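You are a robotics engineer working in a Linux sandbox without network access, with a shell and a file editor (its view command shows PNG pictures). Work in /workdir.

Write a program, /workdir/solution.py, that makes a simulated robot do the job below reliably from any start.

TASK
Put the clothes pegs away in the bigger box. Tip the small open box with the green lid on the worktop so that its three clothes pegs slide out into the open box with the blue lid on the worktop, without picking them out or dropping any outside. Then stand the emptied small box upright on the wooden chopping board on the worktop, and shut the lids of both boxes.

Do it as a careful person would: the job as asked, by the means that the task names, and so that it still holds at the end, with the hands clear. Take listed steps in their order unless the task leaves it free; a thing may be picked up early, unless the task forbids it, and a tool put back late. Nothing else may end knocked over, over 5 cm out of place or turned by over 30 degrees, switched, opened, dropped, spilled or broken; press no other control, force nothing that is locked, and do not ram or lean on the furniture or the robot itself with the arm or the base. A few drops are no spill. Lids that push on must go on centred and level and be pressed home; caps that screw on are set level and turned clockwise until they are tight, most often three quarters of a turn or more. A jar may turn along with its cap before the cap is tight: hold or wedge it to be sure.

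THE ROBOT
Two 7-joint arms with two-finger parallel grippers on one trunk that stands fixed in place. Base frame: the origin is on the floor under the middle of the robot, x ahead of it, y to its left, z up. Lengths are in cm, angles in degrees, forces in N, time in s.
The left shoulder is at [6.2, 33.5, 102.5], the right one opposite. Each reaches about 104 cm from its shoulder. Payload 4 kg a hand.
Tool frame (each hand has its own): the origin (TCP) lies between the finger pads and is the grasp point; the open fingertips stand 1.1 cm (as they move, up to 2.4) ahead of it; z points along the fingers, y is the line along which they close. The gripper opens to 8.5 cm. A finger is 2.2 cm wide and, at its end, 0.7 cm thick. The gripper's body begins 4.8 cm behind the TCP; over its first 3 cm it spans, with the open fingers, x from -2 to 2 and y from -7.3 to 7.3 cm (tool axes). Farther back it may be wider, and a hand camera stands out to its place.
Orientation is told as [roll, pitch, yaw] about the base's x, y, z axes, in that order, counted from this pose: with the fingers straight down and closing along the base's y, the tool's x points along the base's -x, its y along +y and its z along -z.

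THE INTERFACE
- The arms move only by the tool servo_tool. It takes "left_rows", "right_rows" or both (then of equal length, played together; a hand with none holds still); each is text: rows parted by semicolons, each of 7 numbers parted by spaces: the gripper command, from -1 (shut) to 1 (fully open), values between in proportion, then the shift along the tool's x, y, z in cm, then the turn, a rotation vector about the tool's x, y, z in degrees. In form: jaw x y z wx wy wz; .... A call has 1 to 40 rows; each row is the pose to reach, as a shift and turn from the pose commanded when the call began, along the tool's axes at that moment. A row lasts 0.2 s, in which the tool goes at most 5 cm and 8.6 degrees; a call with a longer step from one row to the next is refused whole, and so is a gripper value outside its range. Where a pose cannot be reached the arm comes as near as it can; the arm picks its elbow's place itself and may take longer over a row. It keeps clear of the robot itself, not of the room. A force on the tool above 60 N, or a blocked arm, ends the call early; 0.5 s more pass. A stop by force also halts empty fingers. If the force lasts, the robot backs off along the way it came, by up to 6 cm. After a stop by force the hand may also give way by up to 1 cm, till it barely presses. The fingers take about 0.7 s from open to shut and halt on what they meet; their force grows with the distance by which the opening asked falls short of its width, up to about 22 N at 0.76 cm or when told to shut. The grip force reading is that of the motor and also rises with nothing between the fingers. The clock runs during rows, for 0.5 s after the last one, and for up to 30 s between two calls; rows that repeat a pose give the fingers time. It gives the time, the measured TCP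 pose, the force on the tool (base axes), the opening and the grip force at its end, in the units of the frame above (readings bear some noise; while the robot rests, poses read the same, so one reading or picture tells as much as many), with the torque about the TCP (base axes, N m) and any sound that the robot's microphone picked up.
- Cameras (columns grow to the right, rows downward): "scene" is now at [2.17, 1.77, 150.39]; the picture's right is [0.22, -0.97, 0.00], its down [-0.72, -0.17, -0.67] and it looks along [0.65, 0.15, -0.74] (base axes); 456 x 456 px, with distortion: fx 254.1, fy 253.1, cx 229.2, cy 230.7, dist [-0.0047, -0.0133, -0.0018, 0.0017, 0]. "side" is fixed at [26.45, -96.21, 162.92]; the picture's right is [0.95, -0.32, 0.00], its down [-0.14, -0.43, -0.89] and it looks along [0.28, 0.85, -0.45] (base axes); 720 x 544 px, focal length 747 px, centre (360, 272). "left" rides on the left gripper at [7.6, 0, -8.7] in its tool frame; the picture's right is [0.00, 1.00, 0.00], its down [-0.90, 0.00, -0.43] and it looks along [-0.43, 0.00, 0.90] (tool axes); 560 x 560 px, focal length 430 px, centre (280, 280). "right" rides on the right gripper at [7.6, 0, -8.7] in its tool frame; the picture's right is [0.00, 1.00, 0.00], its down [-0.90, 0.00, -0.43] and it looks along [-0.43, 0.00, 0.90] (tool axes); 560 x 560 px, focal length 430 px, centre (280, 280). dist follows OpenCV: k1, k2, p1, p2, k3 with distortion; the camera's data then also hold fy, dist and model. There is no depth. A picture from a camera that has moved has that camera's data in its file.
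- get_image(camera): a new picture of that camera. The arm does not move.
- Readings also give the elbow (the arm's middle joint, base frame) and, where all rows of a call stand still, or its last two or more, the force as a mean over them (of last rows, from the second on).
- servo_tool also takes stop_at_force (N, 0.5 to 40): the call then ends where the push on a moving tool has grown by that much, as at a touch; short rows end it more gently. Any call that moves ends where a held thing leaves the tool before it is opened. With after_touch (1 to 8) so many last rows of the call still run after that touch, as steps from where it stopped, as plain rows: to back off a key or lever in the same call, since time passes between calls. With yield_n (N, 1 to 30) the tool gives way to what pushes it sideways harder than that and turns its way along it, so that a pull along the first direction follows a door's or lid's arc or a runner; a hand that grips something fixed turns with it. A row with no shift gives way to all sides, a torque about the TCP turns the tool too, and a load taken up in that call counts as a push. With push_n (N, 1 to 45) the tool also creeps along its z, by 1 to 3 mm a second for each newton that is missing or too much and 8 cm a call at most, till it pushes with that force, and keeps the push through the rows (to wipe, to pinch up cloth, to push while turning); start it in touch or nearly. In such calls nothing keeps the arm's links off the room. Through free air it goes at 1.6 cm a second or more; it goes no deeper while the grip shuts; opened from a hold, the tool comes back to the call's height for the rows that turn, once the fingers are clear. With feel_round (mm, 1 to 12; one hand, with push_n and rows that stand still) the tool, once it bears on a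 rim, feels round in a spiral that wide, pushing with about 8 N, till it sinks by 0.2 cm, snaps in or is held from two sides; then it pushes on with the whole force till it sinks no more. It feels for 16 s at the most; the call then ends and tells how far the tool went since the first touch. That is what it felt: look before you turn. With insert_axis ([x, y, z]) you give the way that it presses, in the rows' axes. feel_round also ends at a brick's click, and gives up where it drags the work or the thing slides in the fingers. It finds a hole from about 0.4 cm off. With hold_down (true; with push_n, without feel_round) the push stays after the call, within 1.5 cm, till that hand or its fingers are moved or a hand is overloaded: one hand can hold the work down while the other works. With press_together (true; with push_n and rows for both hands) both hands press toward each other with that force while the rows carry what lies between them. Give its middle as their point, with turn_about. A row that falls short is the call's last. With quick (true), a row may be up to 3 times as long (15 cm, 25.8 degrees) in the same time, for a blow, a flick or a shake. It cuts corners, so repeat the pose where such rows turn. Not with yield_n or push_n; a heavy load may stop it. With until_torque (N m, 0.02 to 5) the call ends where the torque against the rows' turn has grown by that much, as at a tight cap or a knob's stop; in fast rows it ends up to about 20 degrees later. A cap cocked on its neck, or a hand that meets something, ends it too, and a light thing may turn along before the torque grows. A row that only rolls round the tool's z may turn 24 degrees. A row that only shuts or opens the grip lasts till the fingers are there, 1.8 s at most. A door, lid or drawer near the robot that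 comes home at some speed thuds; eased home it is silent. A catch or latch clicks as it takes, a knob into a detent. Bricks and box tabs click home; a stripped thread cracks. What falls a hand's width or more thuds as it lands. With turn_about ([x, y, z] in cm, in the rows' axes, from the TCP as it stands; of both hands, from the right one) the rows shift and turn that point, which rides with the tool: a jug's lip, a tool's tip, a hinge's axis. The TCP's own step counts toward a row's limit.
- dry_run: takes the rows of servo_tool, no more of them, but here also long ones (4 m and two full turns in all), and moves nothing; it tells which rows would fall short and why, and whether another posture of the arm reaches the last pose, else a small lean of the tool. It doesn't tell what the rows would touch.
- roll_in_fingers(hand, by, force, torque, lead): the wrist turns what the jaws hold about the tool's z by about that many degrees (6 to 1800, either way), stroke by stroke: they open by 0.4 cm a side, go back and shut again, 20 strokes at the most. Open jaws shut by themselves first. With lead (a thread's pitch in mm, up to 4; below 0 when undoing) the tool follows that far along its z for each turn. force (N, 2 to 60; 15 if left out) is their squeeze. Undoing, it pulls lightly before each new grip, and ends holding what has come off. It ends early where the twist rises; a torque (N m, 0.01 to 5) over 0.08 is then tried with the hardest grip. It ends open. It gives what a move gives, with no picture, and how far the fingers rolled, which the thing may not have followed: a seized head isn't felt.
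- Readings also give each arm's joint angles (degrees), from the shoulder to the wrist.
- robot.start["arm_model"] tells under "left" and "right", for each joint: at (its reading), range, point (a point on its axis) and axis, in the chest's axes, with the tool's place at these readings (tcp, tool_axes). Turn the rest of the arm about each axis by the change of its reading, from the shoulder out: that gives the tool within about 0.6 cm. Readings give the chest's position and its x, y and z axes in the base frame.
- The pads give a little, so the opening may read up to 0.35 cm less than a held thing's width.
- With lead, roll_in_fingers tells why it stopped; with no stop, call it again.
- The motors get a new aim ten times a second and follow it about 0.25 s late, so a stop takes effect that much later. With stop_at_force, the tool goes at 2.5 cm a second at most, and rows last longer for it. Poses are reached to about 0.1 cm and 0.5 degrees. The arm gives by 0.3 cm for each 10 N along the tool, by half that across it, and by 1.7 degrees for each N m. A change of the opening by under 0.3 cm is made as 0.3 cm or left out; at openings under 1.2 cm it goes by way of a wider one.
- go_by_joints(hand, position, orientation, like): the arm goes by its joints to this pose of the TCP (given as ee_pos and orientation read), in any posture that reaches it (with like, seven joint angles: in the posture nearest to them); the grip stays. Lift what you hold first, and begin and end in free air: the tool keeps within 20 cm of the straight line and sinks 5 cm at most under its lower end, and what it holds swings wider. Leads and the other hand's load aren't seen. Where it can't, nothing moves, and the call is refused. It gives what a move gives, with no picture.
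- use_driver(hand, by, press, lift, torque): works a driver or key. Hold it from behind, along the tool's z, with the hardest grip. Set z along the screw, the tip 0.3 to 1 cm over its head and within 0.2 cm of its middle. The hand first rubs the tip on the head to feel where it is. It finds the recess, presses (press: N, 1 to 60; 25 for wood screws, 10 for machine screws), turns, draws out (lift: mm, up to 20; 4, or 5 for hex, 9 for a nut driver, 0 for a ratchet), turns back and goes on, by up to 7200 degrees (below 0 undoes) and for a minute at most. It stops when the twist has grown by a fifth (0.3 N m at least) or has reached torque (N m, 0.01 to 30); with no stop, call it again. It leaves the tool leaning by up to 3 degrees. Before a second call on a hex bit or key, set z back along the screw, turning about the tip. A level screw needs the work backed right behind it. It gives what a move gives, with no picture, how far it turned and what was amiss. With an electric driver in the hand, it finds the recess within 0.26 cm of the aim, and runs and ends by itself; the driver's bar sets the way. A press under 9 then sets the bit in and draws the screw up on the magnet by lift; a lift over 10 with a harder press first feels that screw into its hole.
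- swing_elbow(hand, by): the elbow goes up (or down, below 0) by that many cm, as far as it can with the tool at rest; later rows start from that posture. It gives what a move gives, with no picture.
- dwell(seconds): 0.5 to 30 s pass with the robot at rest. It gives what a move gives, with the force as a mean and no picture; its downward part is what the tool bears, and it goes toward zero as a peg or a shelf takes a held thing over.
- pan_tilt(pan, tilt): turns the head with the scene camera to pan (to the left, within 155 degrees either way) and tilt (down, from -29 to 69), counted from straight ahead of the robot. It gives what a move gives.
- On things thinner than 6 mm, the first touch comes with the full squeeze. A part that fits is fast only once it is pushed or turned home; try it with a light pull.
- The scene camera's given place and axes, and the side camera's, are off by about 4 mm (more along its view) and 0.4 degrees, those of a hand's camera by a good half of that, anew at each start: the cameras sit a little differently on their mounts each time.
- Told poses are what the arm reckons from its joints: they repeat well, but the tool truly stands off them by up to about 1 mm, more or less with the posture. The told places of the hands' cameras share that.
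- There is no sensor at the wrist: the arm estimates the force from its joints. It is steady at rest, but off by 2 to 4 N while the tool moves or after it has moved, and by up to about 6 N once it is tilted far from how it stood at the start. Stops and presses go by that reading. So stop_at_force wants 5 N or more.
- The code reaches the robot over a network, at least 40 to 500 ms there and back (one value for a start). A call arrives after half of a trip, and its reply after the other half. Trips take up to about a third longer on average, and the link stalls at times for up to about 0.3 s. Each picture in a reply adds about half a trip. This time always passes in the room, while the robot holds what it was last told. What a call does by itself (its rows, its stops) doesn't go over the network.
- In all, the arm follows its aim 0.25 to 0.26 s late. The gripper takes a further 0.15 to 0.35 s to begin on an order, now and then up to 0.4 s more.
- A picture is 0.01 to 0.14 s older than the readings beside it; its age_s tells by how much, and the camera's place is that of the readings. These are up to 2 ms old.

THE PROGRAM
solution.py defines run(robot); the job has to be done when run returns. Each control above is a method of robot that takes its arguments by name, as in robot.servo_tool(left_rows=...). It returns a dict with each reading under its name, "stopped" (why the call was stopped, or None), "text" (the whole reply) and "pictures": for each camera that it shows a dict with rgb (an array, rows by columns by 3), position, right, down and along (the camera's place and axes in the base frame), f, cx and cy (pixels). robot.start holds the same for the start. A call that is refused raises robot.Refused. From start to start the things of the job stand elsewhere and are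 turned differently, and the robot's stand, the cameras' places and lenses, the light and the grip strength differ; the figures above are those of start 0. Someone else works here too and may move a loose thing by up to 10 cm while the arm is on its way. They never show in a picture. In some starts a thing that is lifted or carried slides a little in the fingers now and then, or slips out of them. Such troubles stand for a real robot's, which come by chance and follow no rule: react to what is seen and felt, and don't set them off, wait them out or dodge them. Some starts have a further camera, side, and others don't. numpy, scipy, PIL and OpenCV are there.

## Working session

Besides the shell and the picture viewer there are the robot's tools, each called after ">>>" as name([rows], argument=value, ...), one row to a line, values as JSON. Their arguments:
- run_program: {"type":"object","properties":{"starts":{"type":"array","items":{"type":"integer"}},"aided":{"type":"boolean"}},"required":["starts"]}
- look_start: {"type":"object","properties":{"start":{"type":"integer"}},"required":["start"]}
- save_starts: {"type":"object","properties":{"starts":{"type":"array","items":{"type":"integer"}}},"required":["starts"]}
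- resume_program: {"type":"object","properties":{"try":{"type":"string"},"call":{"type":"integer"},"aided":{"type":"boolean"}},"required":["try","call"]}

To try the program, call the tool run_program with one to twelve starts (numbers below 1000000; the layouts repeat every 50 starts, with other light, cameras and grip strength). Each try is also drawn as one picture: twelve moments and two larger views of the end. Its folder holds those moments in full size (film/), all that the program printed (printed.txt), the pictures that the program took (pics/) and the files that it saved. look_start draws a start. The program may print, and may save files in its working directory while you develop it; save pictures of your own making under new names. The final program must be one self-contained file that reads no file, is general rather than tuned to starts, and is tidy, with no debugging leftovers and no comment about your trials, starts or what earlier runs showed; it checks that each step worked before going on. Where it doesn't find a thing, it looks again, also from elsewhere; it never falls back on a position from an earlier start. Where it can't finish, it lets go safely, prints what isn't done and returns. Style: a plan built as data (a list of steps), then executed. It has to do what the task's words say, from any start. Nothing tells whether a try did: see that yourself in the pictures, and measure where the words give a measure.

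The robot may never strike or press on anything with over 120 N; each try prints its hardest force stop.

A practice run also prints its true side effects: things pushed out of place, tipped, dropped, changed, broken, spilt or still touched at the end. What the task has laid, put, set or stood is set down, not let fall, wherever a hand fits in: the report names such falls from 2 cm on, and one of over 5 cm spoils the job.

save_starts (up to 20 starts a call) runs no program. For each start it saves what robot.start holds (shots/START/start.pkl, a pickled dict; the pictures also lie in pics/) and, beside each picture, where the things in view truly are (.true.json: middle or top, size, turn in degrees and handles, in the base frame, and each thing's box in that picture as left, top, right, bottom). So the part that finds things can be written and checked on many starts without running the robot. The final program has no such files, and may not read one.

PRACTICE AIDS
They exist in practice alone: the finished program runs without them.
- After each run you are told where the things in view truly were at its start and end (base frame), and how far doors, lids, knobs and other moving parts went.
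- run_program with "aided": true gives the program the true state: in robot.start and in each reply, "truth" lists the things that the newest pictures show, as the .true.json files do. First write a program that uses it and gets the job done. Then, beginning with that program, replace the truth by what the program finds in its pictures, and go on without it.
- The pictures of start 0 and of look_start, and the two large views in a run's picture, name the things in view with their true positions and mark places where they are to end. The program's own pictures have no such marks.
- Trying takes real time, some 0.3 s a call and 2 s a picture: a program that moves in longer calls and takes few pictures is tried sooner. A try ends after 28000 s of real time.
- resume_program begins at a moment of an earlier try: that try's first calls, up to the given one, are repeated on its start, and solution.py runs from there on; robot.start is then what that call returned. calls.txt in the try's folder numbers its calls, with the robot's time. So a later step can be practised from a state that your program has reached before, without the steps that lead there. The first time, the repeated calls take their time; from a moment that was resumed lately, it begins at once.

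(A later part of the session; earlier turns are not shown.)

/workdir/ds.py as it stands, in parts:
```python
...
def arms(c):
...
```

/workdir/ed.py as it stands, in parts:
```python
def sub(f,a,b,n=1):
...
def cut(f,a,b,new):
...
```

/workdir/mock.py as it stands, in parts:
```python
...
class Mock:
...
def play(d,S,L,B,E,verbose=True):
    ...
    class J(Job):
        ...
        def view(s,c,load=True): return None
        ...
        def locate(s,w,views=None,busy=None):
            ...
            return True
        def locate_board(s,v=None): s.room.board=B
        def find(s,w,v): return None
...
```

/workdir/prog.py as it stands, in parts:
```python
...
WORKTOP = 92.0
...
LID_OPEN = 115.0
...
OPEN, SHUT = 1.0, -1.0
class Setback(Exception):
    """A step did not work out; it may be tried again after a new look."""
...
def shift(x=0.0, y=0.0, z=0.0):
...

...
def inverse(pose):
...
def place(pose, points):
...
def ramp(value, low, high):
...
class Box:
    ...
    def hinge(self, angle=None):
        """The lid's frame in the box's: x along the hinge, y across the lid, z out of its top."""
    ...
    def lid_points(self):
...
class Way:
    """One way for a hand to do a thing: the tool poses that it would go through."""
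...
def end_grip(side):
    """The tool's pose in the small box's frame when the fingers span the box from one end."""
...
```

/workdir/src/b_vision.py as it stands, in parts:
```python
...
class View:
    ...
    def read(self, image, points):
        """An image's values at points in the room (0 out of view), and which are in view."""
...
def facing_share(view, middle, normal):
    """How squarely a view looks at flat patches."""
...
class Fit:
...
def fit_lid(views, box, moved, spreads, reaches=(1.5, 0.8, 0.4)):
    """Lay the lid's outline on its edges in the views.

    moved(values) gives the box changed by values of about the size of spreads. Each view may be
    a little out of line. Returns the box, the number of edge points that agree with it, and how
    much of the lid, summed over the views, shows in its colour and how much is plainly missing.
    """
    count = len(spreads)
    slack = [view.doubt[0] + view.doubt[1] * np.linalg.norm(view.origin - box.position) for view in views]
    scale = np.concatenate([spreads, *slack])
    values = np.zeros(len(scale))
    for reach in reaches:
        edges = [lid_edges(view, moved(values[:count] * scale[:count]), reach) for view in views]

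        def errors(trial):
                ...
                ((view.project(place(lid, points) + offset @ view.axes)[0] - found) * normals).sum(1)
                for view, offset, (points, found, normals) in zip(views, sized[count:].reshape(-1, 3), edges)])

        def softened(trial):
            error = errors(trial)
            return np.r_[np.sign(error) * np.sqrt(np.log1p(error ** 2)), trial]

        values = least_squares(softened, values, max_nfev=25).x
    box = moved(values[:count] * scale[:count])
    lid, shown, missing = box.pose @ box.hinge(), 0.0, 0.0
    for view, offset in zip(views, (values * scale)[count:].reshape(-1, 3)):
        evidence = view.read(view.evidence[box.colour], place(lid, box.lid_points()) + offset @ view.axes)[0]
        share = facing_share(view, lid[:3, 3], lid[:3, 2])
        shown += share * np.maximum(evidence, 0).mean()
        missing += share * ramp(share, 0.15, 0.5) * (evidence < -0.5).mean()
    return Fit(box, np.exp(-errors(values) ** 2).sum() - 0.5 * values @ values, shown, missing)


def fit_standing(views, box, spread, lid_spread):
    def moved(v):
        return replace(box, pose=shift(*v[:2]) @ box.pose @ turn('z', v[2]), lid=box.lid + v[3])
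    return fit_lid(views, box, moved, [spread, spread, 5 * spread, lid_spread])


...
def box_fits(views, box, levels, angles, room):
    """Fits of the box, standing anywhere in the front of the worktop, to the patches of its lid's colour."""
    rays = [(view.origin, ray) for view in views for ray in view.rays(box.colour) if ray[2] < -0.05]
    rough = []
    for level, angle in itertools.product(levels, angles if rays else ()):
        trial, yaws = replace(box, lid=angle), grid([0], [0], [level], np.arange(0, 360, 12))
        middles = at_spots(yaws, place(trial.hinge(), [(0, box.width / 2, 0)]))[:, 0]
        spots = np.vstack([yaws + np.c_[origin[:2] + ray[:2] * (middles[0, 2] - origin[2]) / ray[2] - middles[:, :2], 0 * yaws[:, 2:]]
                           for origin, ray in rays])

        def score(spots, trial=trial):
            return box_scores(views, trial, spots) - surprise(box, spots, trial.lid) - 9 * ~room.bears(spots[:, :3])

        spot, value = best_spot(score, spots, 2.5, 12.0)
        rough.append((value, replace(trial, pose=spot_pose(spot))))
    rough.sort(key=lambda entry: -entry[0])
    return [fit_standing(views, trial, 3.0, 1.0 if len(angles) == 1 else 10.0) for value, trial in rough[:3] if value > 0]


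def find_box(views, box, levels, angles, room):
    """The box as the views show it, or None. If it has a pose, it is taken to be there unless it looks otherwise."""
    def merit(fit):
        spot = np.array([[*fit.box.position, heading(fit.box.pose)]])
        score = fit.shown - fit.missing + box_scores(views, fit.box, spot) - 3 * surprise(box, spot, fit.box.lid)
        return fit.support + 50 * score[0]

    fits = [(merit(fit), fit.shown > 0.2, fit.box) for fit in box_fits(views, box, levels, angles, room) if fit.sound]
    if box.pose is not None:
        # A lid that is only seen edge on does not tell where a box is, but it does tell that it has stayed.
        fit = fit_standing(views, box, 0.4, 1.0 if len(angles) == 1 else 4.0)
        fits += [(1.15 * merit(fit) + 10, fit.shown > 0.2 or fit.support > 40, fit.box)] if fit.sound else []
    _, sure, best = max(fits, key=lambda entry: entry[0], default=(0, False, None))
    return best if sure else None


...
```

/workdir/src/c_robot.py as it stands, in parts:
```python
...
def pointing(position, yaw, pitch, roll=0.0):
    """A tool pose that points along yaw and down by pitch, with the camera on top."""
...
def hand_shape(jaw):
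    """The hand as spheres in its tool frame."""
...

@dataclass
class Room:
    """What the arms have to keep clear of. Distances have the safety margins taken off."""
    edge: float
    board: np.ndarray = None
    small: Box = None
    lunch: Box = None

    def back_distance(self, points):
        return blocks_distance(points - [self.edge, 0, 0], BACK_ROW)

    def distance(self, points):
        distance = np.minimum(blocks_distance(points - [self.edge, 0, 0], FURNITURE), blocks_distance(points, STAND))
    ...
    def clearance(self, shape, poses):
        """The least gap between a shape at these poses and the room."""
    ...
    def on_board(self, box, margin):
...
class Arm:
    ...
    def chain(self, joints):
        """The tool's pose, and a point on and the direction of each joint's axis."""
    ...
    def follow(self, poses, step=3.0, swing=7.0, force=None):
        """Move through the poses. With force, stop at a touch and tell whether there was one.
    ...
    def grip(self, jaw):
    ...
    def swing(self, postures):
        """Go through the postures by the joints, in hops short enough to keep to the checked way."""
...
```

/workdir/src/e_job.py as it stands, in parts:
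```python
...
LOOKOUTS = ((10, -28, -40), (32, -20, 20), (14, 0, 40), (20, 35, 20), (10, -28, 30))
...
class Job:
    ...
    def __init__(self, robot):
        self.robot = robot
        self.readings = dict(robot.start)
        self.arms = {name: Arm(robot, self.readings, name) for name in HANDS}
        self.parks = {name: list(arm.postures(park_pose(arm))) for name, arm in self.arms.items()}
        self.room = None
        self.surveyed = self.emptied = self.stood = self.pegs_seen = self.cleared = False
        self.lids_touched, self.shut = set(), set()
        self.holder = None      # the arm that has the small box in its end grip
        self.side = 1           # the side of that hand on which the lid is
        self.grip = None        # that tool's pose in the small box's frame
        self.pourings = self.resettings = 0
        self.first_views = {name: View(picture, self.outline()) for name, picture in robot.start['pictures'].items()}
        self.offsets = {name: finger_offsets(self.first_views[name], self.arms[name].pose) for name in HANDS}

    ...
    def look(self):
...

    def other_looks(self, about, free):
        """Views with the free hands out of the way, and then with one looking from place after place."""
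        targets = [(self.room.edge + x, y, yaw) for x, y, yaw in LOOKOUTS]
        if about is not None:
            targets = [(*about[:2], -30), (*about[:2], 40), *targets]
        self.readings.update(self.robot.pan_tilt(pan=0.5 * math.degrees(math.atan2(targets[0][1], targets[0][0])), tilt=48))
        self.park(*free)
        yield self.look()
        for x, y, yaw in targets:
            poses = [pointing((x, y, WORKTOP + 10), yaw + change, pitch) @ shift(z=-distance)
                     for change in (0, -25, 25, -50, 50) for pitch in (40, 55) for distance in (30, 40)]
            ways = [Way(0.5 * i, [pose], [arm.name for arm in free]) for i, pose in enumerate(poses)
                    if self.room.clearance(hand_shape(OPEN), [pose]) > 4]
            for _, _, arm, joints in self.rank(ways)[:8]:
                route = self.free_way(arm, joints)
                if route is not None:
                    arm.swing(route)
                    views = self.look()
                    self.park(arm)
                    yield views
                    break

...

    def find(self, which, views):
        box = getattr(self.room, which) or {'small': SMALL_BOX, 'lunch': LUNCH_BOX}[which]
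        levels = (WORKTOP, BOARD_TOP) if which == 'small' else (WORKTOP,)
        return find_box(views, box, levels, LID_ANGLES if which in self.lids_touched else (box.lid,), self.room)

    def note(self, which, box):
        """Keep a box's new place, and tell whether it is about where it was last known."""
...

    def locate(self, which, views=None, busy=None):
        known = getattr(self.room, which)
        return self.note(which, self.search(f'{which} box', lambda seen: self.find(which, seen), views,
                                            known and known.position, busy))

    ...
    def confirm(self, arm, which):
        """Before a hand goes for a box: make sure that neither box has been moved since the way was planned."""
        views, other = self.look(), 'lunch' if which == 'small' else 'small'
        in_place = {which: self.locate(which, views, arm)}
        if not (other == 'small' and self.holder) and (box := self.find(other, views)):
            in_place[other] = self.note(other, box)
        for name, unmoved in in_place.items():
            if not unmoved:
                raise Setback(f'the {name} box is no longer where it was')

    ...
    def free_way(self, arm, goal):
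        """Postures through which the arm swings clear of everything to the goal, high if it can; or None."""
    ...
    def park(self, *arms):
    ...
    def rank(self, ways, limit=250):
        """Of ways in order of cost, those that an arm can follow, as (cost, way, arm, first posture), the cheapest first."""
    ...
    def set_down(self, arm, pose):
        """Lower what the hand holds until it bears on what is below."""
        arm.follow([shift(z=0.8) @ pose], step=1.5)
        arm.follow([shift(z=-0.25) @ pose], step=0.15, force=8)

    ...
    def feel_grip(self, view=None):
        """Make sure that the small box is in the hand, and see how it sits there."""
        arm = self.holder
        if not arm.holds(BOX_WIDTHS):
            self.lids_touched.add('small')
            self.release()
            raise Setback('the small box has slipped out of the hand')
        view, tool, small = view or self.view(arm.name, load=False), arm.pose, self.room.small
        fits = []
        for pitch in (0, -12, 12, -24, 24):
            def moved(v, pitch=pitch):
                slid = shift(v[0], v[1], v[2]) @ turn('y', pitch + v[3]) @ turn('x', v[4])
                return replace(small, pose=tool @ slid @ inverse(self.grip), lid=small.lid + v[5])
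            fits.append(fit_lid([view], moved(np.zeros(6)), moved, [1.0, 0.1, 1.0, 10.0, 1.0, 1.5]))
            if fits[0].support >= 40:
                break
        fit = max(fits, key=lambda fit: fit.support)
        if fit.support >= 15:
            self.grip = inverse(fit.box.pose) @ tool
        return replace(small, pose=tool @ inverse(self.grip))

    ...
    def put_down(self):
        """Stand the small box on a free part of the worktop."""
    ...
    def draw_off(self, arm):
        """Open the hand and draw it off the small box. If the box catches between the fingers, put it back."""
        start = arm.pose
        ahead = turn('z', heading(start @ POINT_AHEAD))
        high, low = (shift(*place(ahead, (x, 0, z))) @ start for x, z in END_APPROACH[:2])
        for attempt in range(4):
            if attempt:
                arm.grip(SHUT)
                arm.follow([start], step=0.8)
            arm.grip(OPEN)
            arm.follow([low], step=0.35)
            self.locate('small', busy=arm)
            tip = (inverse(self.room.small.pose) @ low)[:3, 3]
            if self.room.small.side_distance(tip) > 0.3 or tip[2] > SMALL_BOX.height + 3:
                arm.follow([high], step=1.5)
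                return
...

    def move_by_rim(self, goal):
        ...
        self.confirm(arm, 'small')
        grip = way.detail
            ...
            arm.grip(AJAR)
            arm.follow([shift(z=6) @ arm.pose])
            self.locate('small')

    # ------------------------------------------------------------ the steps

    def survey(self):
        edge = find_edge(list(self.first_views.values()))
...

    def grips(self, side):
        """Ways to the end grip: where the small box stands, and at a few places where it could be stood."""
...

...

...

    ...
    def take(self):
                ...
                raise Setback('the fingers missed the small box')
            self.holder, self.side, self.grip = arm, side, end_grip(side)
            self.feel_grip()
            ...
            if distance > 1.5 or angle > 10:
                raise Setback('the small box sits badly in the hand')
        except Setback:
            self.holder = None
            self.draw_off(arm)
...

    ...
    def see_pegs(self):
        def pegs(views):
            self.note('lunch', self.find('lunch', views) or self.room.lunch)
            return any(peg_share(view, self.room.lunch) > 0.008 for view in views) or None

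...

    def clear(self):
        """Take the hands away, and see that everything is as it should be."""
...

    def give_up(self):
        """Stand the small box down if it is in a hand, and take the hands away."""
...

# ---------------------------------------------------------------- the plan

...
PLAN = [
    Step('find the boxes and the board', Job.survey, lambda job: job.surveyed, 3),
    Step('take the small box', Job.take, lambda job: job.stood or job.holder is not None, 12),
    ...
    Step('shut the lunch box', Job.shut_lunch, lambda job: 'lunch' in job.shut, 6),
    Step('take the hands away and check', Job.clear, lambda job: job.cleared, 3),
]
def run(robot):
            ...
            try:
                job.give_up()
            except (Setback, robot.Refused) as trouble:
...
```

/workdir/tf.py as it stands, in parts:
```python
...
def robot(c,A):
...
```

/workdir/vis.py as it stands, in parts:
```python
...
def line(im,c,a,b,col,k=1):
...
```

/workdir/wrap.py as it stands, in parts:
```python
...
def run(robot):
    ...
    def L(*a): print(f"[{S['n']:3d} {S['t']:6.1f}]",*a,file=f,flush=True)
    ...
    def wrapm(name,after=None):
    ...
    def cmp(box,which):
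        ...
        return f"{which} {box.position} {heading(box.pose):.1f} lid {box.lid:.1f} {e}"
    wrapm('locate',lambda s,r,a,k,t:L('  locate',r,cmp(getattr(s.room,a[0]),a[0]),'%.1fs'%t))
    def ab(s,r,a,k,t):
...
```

View /workdir/mine/m.png

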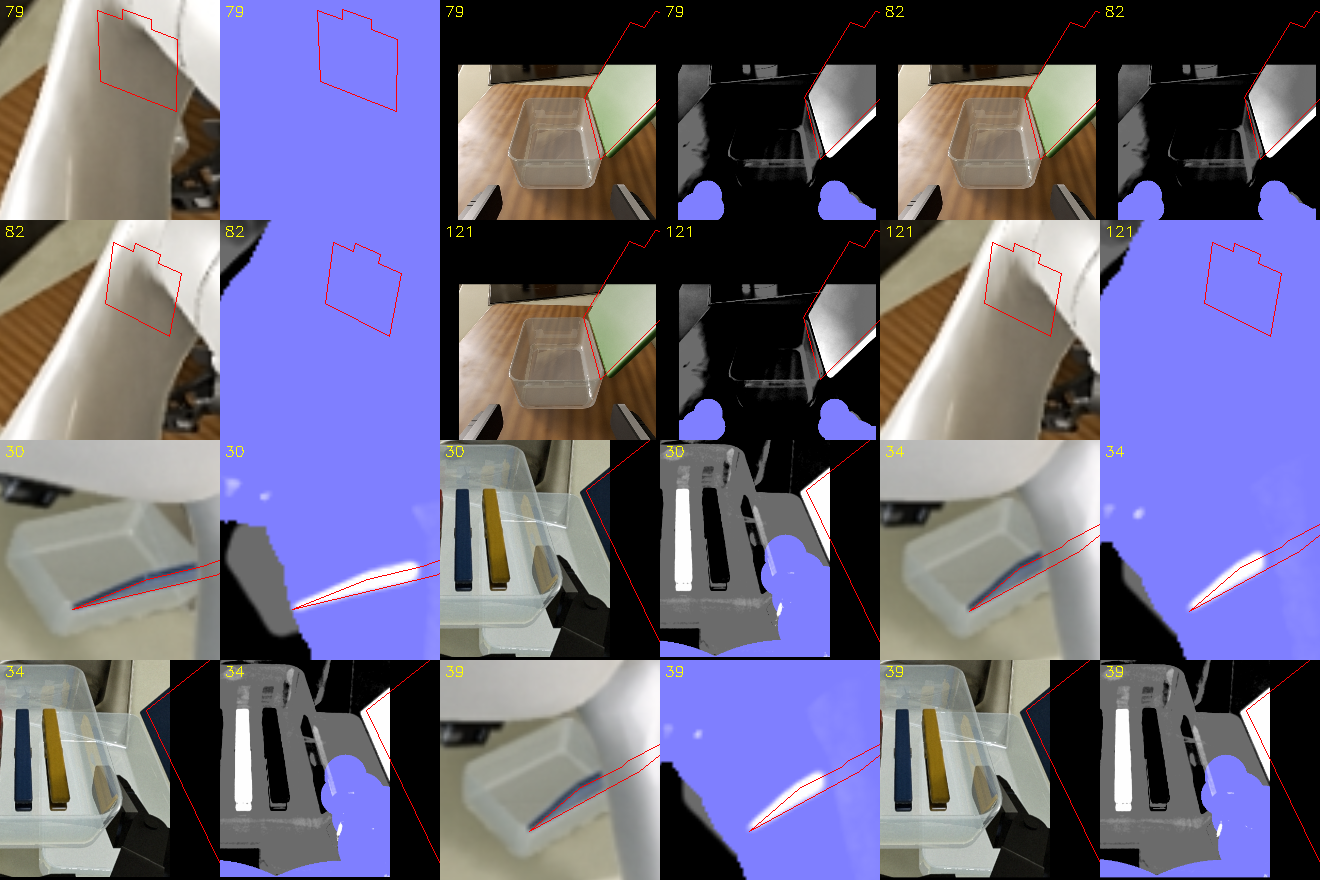

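```bash
cd /workdir; grep -av "  pic" runs/024_start105/log.txt | awk -F'[][]' '$2+0>=76 && $2+0<=114' | grep -av joints| cut -c1-125 ;  grep -av "  pic" runs/024_start129/log.txt | awk -F'[][]' '$2+0>=13 && $2+0<=76' | grep -av joints| cut -c1-125 | grep -av "servo l  *[0-9]* j-1.0 .* w 7.9"
```

```text
[ 76  167.3]    servo r 3 j1.0 [54.8 23.4 95.4] err [ 0. -0. -0.] F [0.8 0.  4.5] w 8.52 [ 56.2  44.8  -6.   98.1 -49.5 -40.1
[ 77  171.0]    servo r 15 j1.0 [50.4 20.8 96.3] err [ 0.  -0.1 -0.3] F [1.8 0.7 3.9] w 8.52 [ 58.4  40.4  -7.1 107.  -49.8 -
[ 80  171.0]   locate True small [57.7 25.2 93.3] 30.7 lid 110.5 ERR [-0.   0.1] 0.7 lid -4.5 tilt 0 0.4s
[ 81  173.7]    servo r 5 j1.0 [ 50.3  20.9 103.3] err [-0. -0. -0.] F [-0.2 -0.9  3.3] w 8.52 [ 60.1  32.3  -4.6 103.9 -60.6
[ 81  173.7] STEP see that the pegs lie in the lunch box
[ 84  173.7]   lunch pegs 0.000
[ 84  173.7]   lunch pegs 0.000
[ 84  173.7]   lunch pegs 0.007
[ 91  185.1]   lunch pegs 0.000
[ 91  185.1]   lunch pegs 0.021
[ 91  185.1] STEP shut the small box
[ 95  201.1]    servo r 3 j-0.3 [ 44.2  27.4 110.2] err [ 0.  0. -0.] F [0.  0.8 2.8] w 3.0 [ 74.5  39.6   0.2  58.   47.4  6
[ 95  201.1]   way reach the green lid right c0.9 yaw 11 pitch 41 0.1s
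[102  203.6]   locate True small [57.8 25.8 93.3] 30.7 lid 111.0 ERR [0.1 0.7] 0.7 lid -4.0 tilt 0 0.8s
[103  206.2]    servo r 3 j-0.3 [ 48.1  28.8 106.8] err [ 0.1  0.  -0. ] F [ 0.3 -0.1  2.2] w 3.0 [ 71.5  44.8   0.6  54.3  4
[104  208.4]    servo r 7 j-0.3 [ 51.   29.4 104.2] err [-0.1 -0.  -0. ] F [-1.1  1.3  2.7] w 3.0 [ 69.4  47.6   1.1  53.9  4
[105  210.3]    servo r 3 j-1.0 [ 50.9  29.4 104.4] err [-0.   0.   0.2] F [-0.2  1.   5.5] w 0.56 [ 69.5  47.3   1.2  54.4  
[106  215.5]    servo r 23 j-1.0 [ 55.   22.7 102. ] err [-0.   0.1  0. ] F [-0.2  1.7  5.9] w 0.56 [  5.9  50.6 -53.3  93.5 
[107  217.2]    servo r 3 j-0.6 [ 55.1  22.6 101.8] err [ 0.1 -0.1 -0.2] F [-0.8  0.2  1.7] w 1.88 [  6.5  50.  -52.3  93.3  
[108  218.8]    servo r 4 j-0.6 [ 53.2  17.5 104.3] err [-0.  -0.   0.1] F [0.8 0.6 2.3] w 1.88 [ -3.1  45.8 -58.9 100.9  22.
[114  227.7]   locate False small [56.5 23.4 93.3] 23.1 lid 35.4 ERR [ 0.  -0.1] 0.1 lid 1.9 tilt 0 1.5s
[ 14   41.6]   way grip the small box left c6.4 yaw 0 pitch 23 0.1s
[ 17   41.6]   locate True small [57.3 -5.  92. ] 0.0 lid 114.8 ERR [0.3 0. ] 0.0 lid -0.2 tilt 0 0.5s
[ 18   46.1]    servo l 5 j1.0 [48.8 -5.  95.3] err [-0.  0. -0.] F [0.  0.3 2.4] w 8.51 [ 54.1  40.9 -21.6 113.6 -78.7 -72.8
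[ 21   46.1]   locate True small [57.3 -5.1 92. ] -0.1 lid 114.8 ERR [ 0.3 -0.1] -0.1 lid -0.2 tilt 0 0.4s
[ 22   49.8]    servo l 1 j1.0 [48.8 -5.1 95.4] err [-0.  -0.1  0.1] F [-0.6  0.3  2.3] w 8.51 [ 54.5  41.2 -21.4 113.6 -78.5
[ 23   53.9]    servo l 16 j1.0 [54. -5. 94.] err [ 0.1  0.1 -0.1] F [-1.8 -0.3 -0.5] w 8.51 [ 49.7  43.4 -18.7 110.3 -72.9 -
[ 24   56.0]    servo l 3 j-1.0 [53.9 -5.  94. ] err [-0.  0.  0.] F [-2.  -0.2 -0.4] w 8.0 [ 49.7  43.4 -18.8 110.4 -72.8 -6
[ 25   56.0]   grip [ 0.5 -0.  -0.6] [ 0.  -0.9 -0. ] [ 0.6 -0.  -0.6] pegs [[57.1, -3.0, 92.9], [57.1, -5.0, 92.9], [57.1, -
[ 25   56.0] STEP tip the pegs into the lunch box
[ 26   56.0]   grip [ 0.5 -0.  -0.7] [-0.  -0.8 -0. ] [ 0.6 -0.  -0.7] pegs [[57.1, -3.0, 92.9], [57.1, -5.0, 92.9], [57.1, -
[ 27   61.0]    servo l 6 j-1.0 [ 54.8  -7.2 103. ] err [-0.  -0.1 -0. ] F [-1.5 -0.2  0. ] w 8.0 [ 44.3  31.8 -21.8 109.5 -7
[ 28   63.1]    servo l 6 j-1.0 [ 57.6 -13.5 103. ] err [-0.  0. -0.] F [0.9 0.  0.3] w 8.0 [ 27.3  32.5 -26.6 108.8 -35.1 -3
[ 29   65.2]    servo l 6 j-1.0 [ 65.3  -9.5 103. ] err [ 0.1 -0.  -0. ] F [-0.5  0.1 -1.5] w 8.0 [  1.3  41.6 -42.7 100.5  -
[ 30   67.5]    servo l 6 j-1.0 [ 75.2   0.  103.1] err [-0.   0.1  0. ] F [ 0.1 -0.7 -0.1] w 8.0 [-17.5  54.6 -57.8  86.5  1
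[ 31   68.9]    servo l 3 j-1.0 [ 78.5   3.1 101.5] err [ 0. -0. -0.] F [ 1.5 -0.3 -2.6] w 8.0 [-20.9  61.2 -62.2  80.7  16.4
[ 31   68.9]   carry reach over the lunch box c6.7 (1, -50, 12, 1.0) 1.0s
[ 34   68.9]   locate True lunch [74.9 -7.8 92. ] -147.4 lid 114.4 ERR [0.1 0.2] -0.4 lid -0.6 tilt 0 0.3s
[ 35   68.9]   grip [ 0.5 -0.  -0.6] [-0.2 -1.  -0. ] [ 0.3 -0.5 -0.7] pegs [[82.2, 2.2, 100.5], [80.8, 0.9, 100.5], [79.3, -
[ 36   73.7]    servo l 6 j-1.0 [ 78.3   3.  103.5] err [-0.   0.   0.1] F [1.7 1.4 0.8] w 8.0 [-12.1  48.4 -46.4  83.3  20.3
[ 37   75.8]    servo l 6 j-1.0 [ 78.3   2.6 104.9] err [0. 0. 0.] F [ 0.1  1.2 -1.2] w 8.0 [  6.2  38.6 -19.8  87.5  21.7  -
[ 38   78.0]    servo l 6 j-1.0 [ 77.6   1.4 104.7] err [-0.  -0.1  0. ] F [ 1.9 -0.3 -0.1] w 8.0 [ 26.7  38.1   6.9  95.6  1
[ 39   85.1]    servo l 31 j-1.0 [ 74.7  -1.2 103.4] err [-0.  0. -0.] F [ 1.6 -1.  -0.4] w 8.0 [ 40.9  52.4  28.2 104.7   7.
[ 40   87.3]    servo l 6 j-1.0 [ 76.2  -0.1 104.3] err [ 0.  -0.   0.1] F [ 0.7 -0.7 -0.5] w 8.0 [ 37.3  44.8  20.8 102.6   
[ 41   89.4]    servo l 6 j-1.0 [ 77.6   1.5 104.7] err [0. 0. 0.] F [-1.3 -0.8 -0.1] w 8.0 [ 27.6  38.1   8.1  95.7  12.5 -2
[ 42   91.7]    servo l 6 j-1.0 [ 78.4   2.9 104.4] err [0. 0. 0.] F [ 0.1 -0.5 -1.7] w 8.0 [ -3.4  42.3 -33.   85.3  23.3  -
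[ 43   93.7]    servo l 6 j-1.0 [ 78.1   3.  101.5] err [-0.   0.  -0.1] F [-0.7 -0.5  1.5] w 8.0 [-20.5  60.  -61.3  81.1  1
[ 44   93.7]   grip [ 0.5 -0.  -0.9] [-0.2 -0.4 -0. ] [ 0.6 -0.6 -0.8] pegs [[75.5, -9.3, 93.5], [76.2, -7.8, 93.5], [76.9, -
[ 44   93.7]   peg share 0.000
[ 44   93.7] STEP stand the small box on the board
[ 48   93.7]   grip [ 0.4 -0.  -1.1] [-0.4  0.  -0. ] [ 0.7 -0.7 -0.9] pegs [[75.5, -9.3, 93.5], [76.2, -7.8, 93.5], [76.9, -
[ 49  101.1]    servo l 6 j-1.0 [ 73.8   8.4 104.2] err [ 0.  -0.1 -0. ] F [ 0.8 -0.8 -0.7] w 8.0 [-12.8  37.9 -39.2 101.    
[ 50  103.4]    servo l 6 j-1.0 [ 67.8  16.3 104.2] err [-0.   0.  -0.1] F [-0.5  1.1  0.8] w 8.0 [ 13.9  24.8 -14.1 116.5 -4
[ 51  105.5]    servo l 6 j-1.0 [ 63.   24.1 104.3] err [-0.   0.   0.1] F [-0.5 -0.2 -1.4] w 8.0 [ 27.4  25.6  -8.8 114.4 -8
[ 52  107.9]    servo l 6 j-1.0 [60.4 29.4 99.3] err [ 0.1 -0.1 -0. ] F [-1.8 -1.8 -0.9] w 8.0 [ 30.1  34.3  -6.  110.4 -94.8
[ 52  107.9]   carry to board c0.6  1.5s
[ 56  107.9]   grip [ 0.3 -0.  -1. ] [-0.6  0.1 -0. ] [ 0.7  0.7 -0.8] pegs [[75.5, -9.3, 93.5], [76.2, -7.8, 93.5], [76.9, -
[ 57  112.4]    servo l 2 j-1.0 [60.2 29.5 96.8] err [-0.1  0.  -0. ] F [-3.3 -1.3  0.6] w 8.0 [ 31.1  37.5  -5.1 112.5 -91.7
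[ 58  114.7]    servo l 7 j-1.0 [60.3 29.5 95.9] err [0.  0.  0.1] F [-3.5 -1.6 -0.5] w 8.0 [ 31.   38.8  -5.  111.9 -92.  -6
[ 59  116.5]    servo l 3 j1.0 [60.3 29.5 95.8] err [ 0.  0. -0.] F [-3.5 -1.7 -0.2] w 8.51 [ 31.   38.8  -5.  111.9 -92.  -6
[ 60  120.5]    servo l 15 j1.0 [56.7 25.9 97.1] err [-0.  0.  0.] F [-0.5 -1.3  0.4] w 8.56 [ 35.5  37.   -8.5 112.6 -97.5 -
[ 63  120.5]   locate False small [59.  28.4 93.3] 51.3 lid 113.2 ERR [ 0.  -0.3] -1.7 lid -1.8 tilt 4 0.5s
[ 64  124.4]    servo l 3 j-1.0 [56.7 25.9 97. ] err [ 0.  0. -0.] F [-0.7 -1.4  0.7] w 8.35 [ 35.6  37.1  -8.5 112.7 -97.4 -
[ 65  126.7]    servo l 7 j-1.0 [60.3 29.4 96.3] err [ 0.  -0.1  0.4] F [-5.4 -2.9  9.5] w 8.35 [ 30.6  38.4  -5.8 112.2 -91.
[ 66  128.6]    servo l 3 j1.0 [60.3 29.4 96.3] err [0. 0. 0.] F [-2.8 -0.6  0.8] w 8.51 [ 30.6  38.3  -5.8 112.2 -91.3 -68.4
[ 67  132.5]    servo l 15 j1.0 [56.7 25.9 96.7] err [ 0.   0.1 -0.4] F [-0.4 -1.1 -0.4] w 8.51 [ 35.6  37.3  -8.2 112.3 -98.
[ 70  132.5]   locate False small [63.1 32.7 93.3] 51.5 lid 111.5 ERR [0.4 0.2] -0.5 lid 0.0 tilt 0 0.4s
[ 71  136.7]    servo l 5 j1.0 [ 56.7  25.9 103.8] err [-0.   0.1 -0.1] F [-1.9 -0.8  0.2] w 8.51 [  35.2   29.    -8.8  109.
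[ 71  136.7] STEP see that the pegs lie in the lunch box
[ 74  136.7]   lunch pegs 0.010
[ 74  136.7] STEP shut the small box
```

```bash
cd /workdir; python3 - <<'E'
from ed import *
f='src/e_job.py';v='src/b_vision.py'
cut(v,"    box = moved(values[:count] * scale[:count])\n    lid, shown","def fit_standing",'''    box = moved(values[:count] * scale[:count])
    offsets = (values * scale)[count:].reshape(-1, 3)
    shown, missing = np.sum([lid_shares(view, box, offset) for view, offset in zip(views, offsets)], 0)
    return Fit(box, np.exp(-errors(values) ** 2).sum() - 0.5 * values @ values, shown, missing)


''')
sub(v,'''@dataclass
class Fit:
''','''def lid_shares(view, box, offset=(0.0, 0.0, 0.0)):
    """How much of the lid a view shows in its colour, and how much is plainly missing. Grazing views count little."""
    lid = box.pose @ box.hinge()
    evidence = view.read(view.evidence[box.colour], place(lid, box.lid_points()) + offset @ view.axes)[0]
    share = facing_share(view, lid[:3, 3], lid[:3, 2])
    return share * np.maximum(evidence, 0).mean(), share * ramp(share, 0.15, 0.5) * (evidence < -0.5).mean()


@dataclass
class Fit:
    """A box laid on the views: how many edge points agree with it, and its lid's shares summed over the views."""
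''')
sub(v,'''    moved(values) gives the box changed by values of about the size of spreads. Each view may be
    a little out of line. Returns the box, the number of edge points that agree with it, and how
    much of the lid, summed over the views, shows in its colour and how much is plainly missing.
''','''    moved(values) gives the box changed by values of about the size of spreads. Each view may be a little out of line.
''')
sub(v,"1.0 if len(angles) == 1 else 10.0)","0.4 if len(angles) == 1 else 10.0)")
cut(v,"        # A lid that is only seen edge on","    _, sure, best",'''        # A glimpse of the lid does not tell where a box is, but it does tell that it has stayed.
        fit = fit_standing(views, replace(box, lid=angles[0]), 0.4, 0.4) if len(angles) == 1 else fit_standing(views, box, 0.4, 4.0)
        if fit.sound:
            fits.append((1.15 * merit(fit) + 10, True, fit.box if fit.shown > 0.2 or fit.support > 40 else box))
''')
sub(f,"else (box.lid,), self.room)","else (LID_OPEN,), self.room)")
sub(f,"        self.room = None\n","        self.room = Room()\n")
sub('src/c_robot.py',"    edge: float\n","    edge: float = 30.0\n")
sub(f,"        self.pourings =","        self.misview = None     # how far the hand's camera misplaces the box, in the tool frame\n        self.pourings =")
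cut(f,"    def other_looks","    def find(self",'''    def other_looks(self, about, busy=None):
        """Views with the free hands out of the way, and then with one looking from place after place."""
        free = [arm for arm in self.arms.values() if arm is not busy and (self.emptied or arm is not self.holder)]
        targets = [] if about is None else [(*about[:2], -30), (*about[:2], 40)]
        if busy is None:
            targets += [(self.room.edge + x, y, yaw) for x, y, yaw in LOOKOUTS]
        self.readings.update(self.robot.pan_tilt(pan=0.5 * math.degrees(math.atan2(targets[0][1], targets[0][0])), tilt=48))
        self.park(*free)
        yield self.look()
        for x, y, yaw in targets:
            poses = [pointing((x, y, WORKTOP + 10), yaw + change, pitch) @ shift(z=-distance)
                     for change in (0, -25, 25, -50, 50) for pitch in (40, 55) for distance in (30, 40)]
            ways = [Way(0.5 * i, [pose], [arm.name for arm in free]) for i, pose in enumerate(poses)
                    if self.room.clearance(hand_shape(OPEN), [pose]) > 4]
            for _, _, arm, joints in self.rank(ways)[:8]:
                route = self.free_way(arm, joints)
                if route is not None:
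                    arm.swing(route)
                    views = self.look()
                    self.park(arm)
                    yield views
                    break

    def search(self, what, finder, views=None, about=None):
        """What the finder makes of the views; failing that, of others."""
        for seen in itertools.chain([views or self.look()], self.other_looks(about)):
            found = finder(seen)
            if found is not None:
                return found
        self.surveyed = False
        raise Setback(f'no camera shows the {what}')

''')
cut(f,"    def locate(self","    def locate_board",'''    def locate(self, which, views=None):
        known = getattr(self.room, which)
        self.note(which, self.search(f'{which} box', lambda seen: self.find(which, seen), views, known and known.position))

    def recheck(self, which, busy, views=None):
        """Look for a box past an arm that stays where it is, and tell whether the box has stayed too.

        It is taken to have stayed if every look is blocked and none speaks against it.
        """
        known, missed = getattr(self.room, which), False
        for seen in itertools.chain([views or self.look()], self.other_looks(known.position, busy)):
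            if box := self.find(which, seen):
                return self.note(which, box)
            missed |= sum(lid_shares(view, known)[1] for view in seen) > 0.1
        if missed:
            self.surveyed = False
            raise Setback(f'the {which} box has gone out of sight')
        return True

''')
sub(f,"in_place = {which: self.locate(which, views, arm)}","in_place = {which: self.recheck(which, arm, views)}")
sub(f,"shift(z=-0.25) @ pose], step=0.15, force=8)","shift(z=-1.0) @ pose], step=0.15, force=8)")
sub(f,"view, tool, small = view or self.view(arm.name, load=False), arm.pose, self.room.small","view, tool, small = view or self.view(arm.name, load=False), arm.pose @ self.misview, self.room.small")
sub(f,"        return replace(small, pose=tool @ inverse(self.grip))","        return replace(small, pose=arm.pose @ inverse(self.grip))")
sub(f,"self.holder, self.side, self.grip = arm, side, end_grip(side)","self.holder, self.side, self.grip, self.misview = arm, side, end_grip(side), np.eye(4)")
sub(f,'''                raise Setback('the small box sits badly in the hand')
''','''                raise Setback('the small box sits badly in the hand')
            self.grip, self.misview = end_grip(side), inverse(self.grip) @ end_grip(side)
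''')
sub(f,'''            if attempt:
                arm.grip(SHUT)
''','''            if attempt:
                self.lids_touched.add('small')
                arm.grip(SHUT)
''')
sub(f,"            self.locate('small', busy=arm)\n","            self.recheck('small', arm)\n")
sub(f,'''            arm.follow([shift(z=6) @ arm.pose])
            self.locate('small')
''','''            arm.follow([shift(z=6) @ arm.pose])
            self.recheck('small', arm)
''')
cut(f,"    def survey(self):","    def grips(self",'''    def stand_back(self):
        """Stand the small box down if it is in a hand, and take the hands away."""
        if self.holder is not None:
            self.put_down()
        self.park(*self.arms.values())

    def survey(self):
        """With the hands out of the way, find everything and see how far the job has come."""
        self.room.edge = self.search("worktop's edge", find_edge, list(self.first_views.values()))
        self.stand_back()
        views = self.look()
        self.locate_board(views)
        for which in ('lunch', 'small'):
            self.locate(which, views)
            if abs(getattr(self.room, which).lid) > 8:
                self.shut.discard(which)
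        self.stood = self.emptied and self.room.on_board(self.room.small, 0.0)
        self.surveyed = True

''')
cut(f,"    def clear(self):","# ---------------------------------------------------------------- the plan",'''    def finish(self):
        self.survey()
        self.finished = self.stood and len(self.shut) == 2


''')
sub(f,"self.pegs_seen = self.cleared = False","self.pegs_seen = self.finished = False")
sub(f,"Job.clear, lambda job: job.cleared","Job.finish, lambda job: job.finished")
sub(f,"job.give_up()","job.stand_back()")
sub(f,"lambda job: job.surveyed, 3)","lambda job: job.surveyed, 5)")
sub(f,"> 0.008 for","> 0.005 for")
sub('mock.py',"        def locate_board","        def recheck(s,w,busy,views=None): return True\n        def locate_board")
sub('wrap.py',"    def ab(","    wrapm('recheck',lambda s,r,a,k,t:L('  locate',r,cmp(getattr(s.room,a[0]),a[0]),'%.1fs'%t))\n    def ab(")
sub('wrap.py',"wrapm('locate',lambda s,r,a,k,t:L('  locate',r,","wrapm('locate',lambda s,r,a,k,t:L('  locate',True,")
E
sh dev.sh; python3 mock.py 1 9 | cut -c1-200; python3 t10.py 024_start101 79 50.5 42.6 93.3 -105 115 s | grep found; python3 t10.py 024_start139 30 50.9 -31.8 92 108 115 l | grep found
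```

```text
1 64s n82 move:r c1.5 y180 p90 h4 | grip:l c4.7 y30 p23 h12 | POUR (-1, -10, 12, 2.7) c4.7 z10.6 s12 | NOCARRY | green:r c0.4 y84 p18 h10 | green:l c0.0 y-45 p62 h1 | blue:r c0.0 y45 p62 h1
9 9s n60 grip:r c3.5 y0 p23 h6 | POUR (1, -10, 4, 3.1) c3.5 z10.9 s4 | put 0.0 | green:l c1.2 y-21 p52 h6 | green:l c0.0 y-45 p62 h1 | blue:l c0.8 y-45 p50 h2
79 [ 0.5 -0.1 -0.3  0. ] 32 0.11 0.0 found [0. 0. 0. 0.]
30 [ 0.7 -0.5  0.2  0. ] 28 0.16 0.0 found [0. 0. 0. 0.]
```

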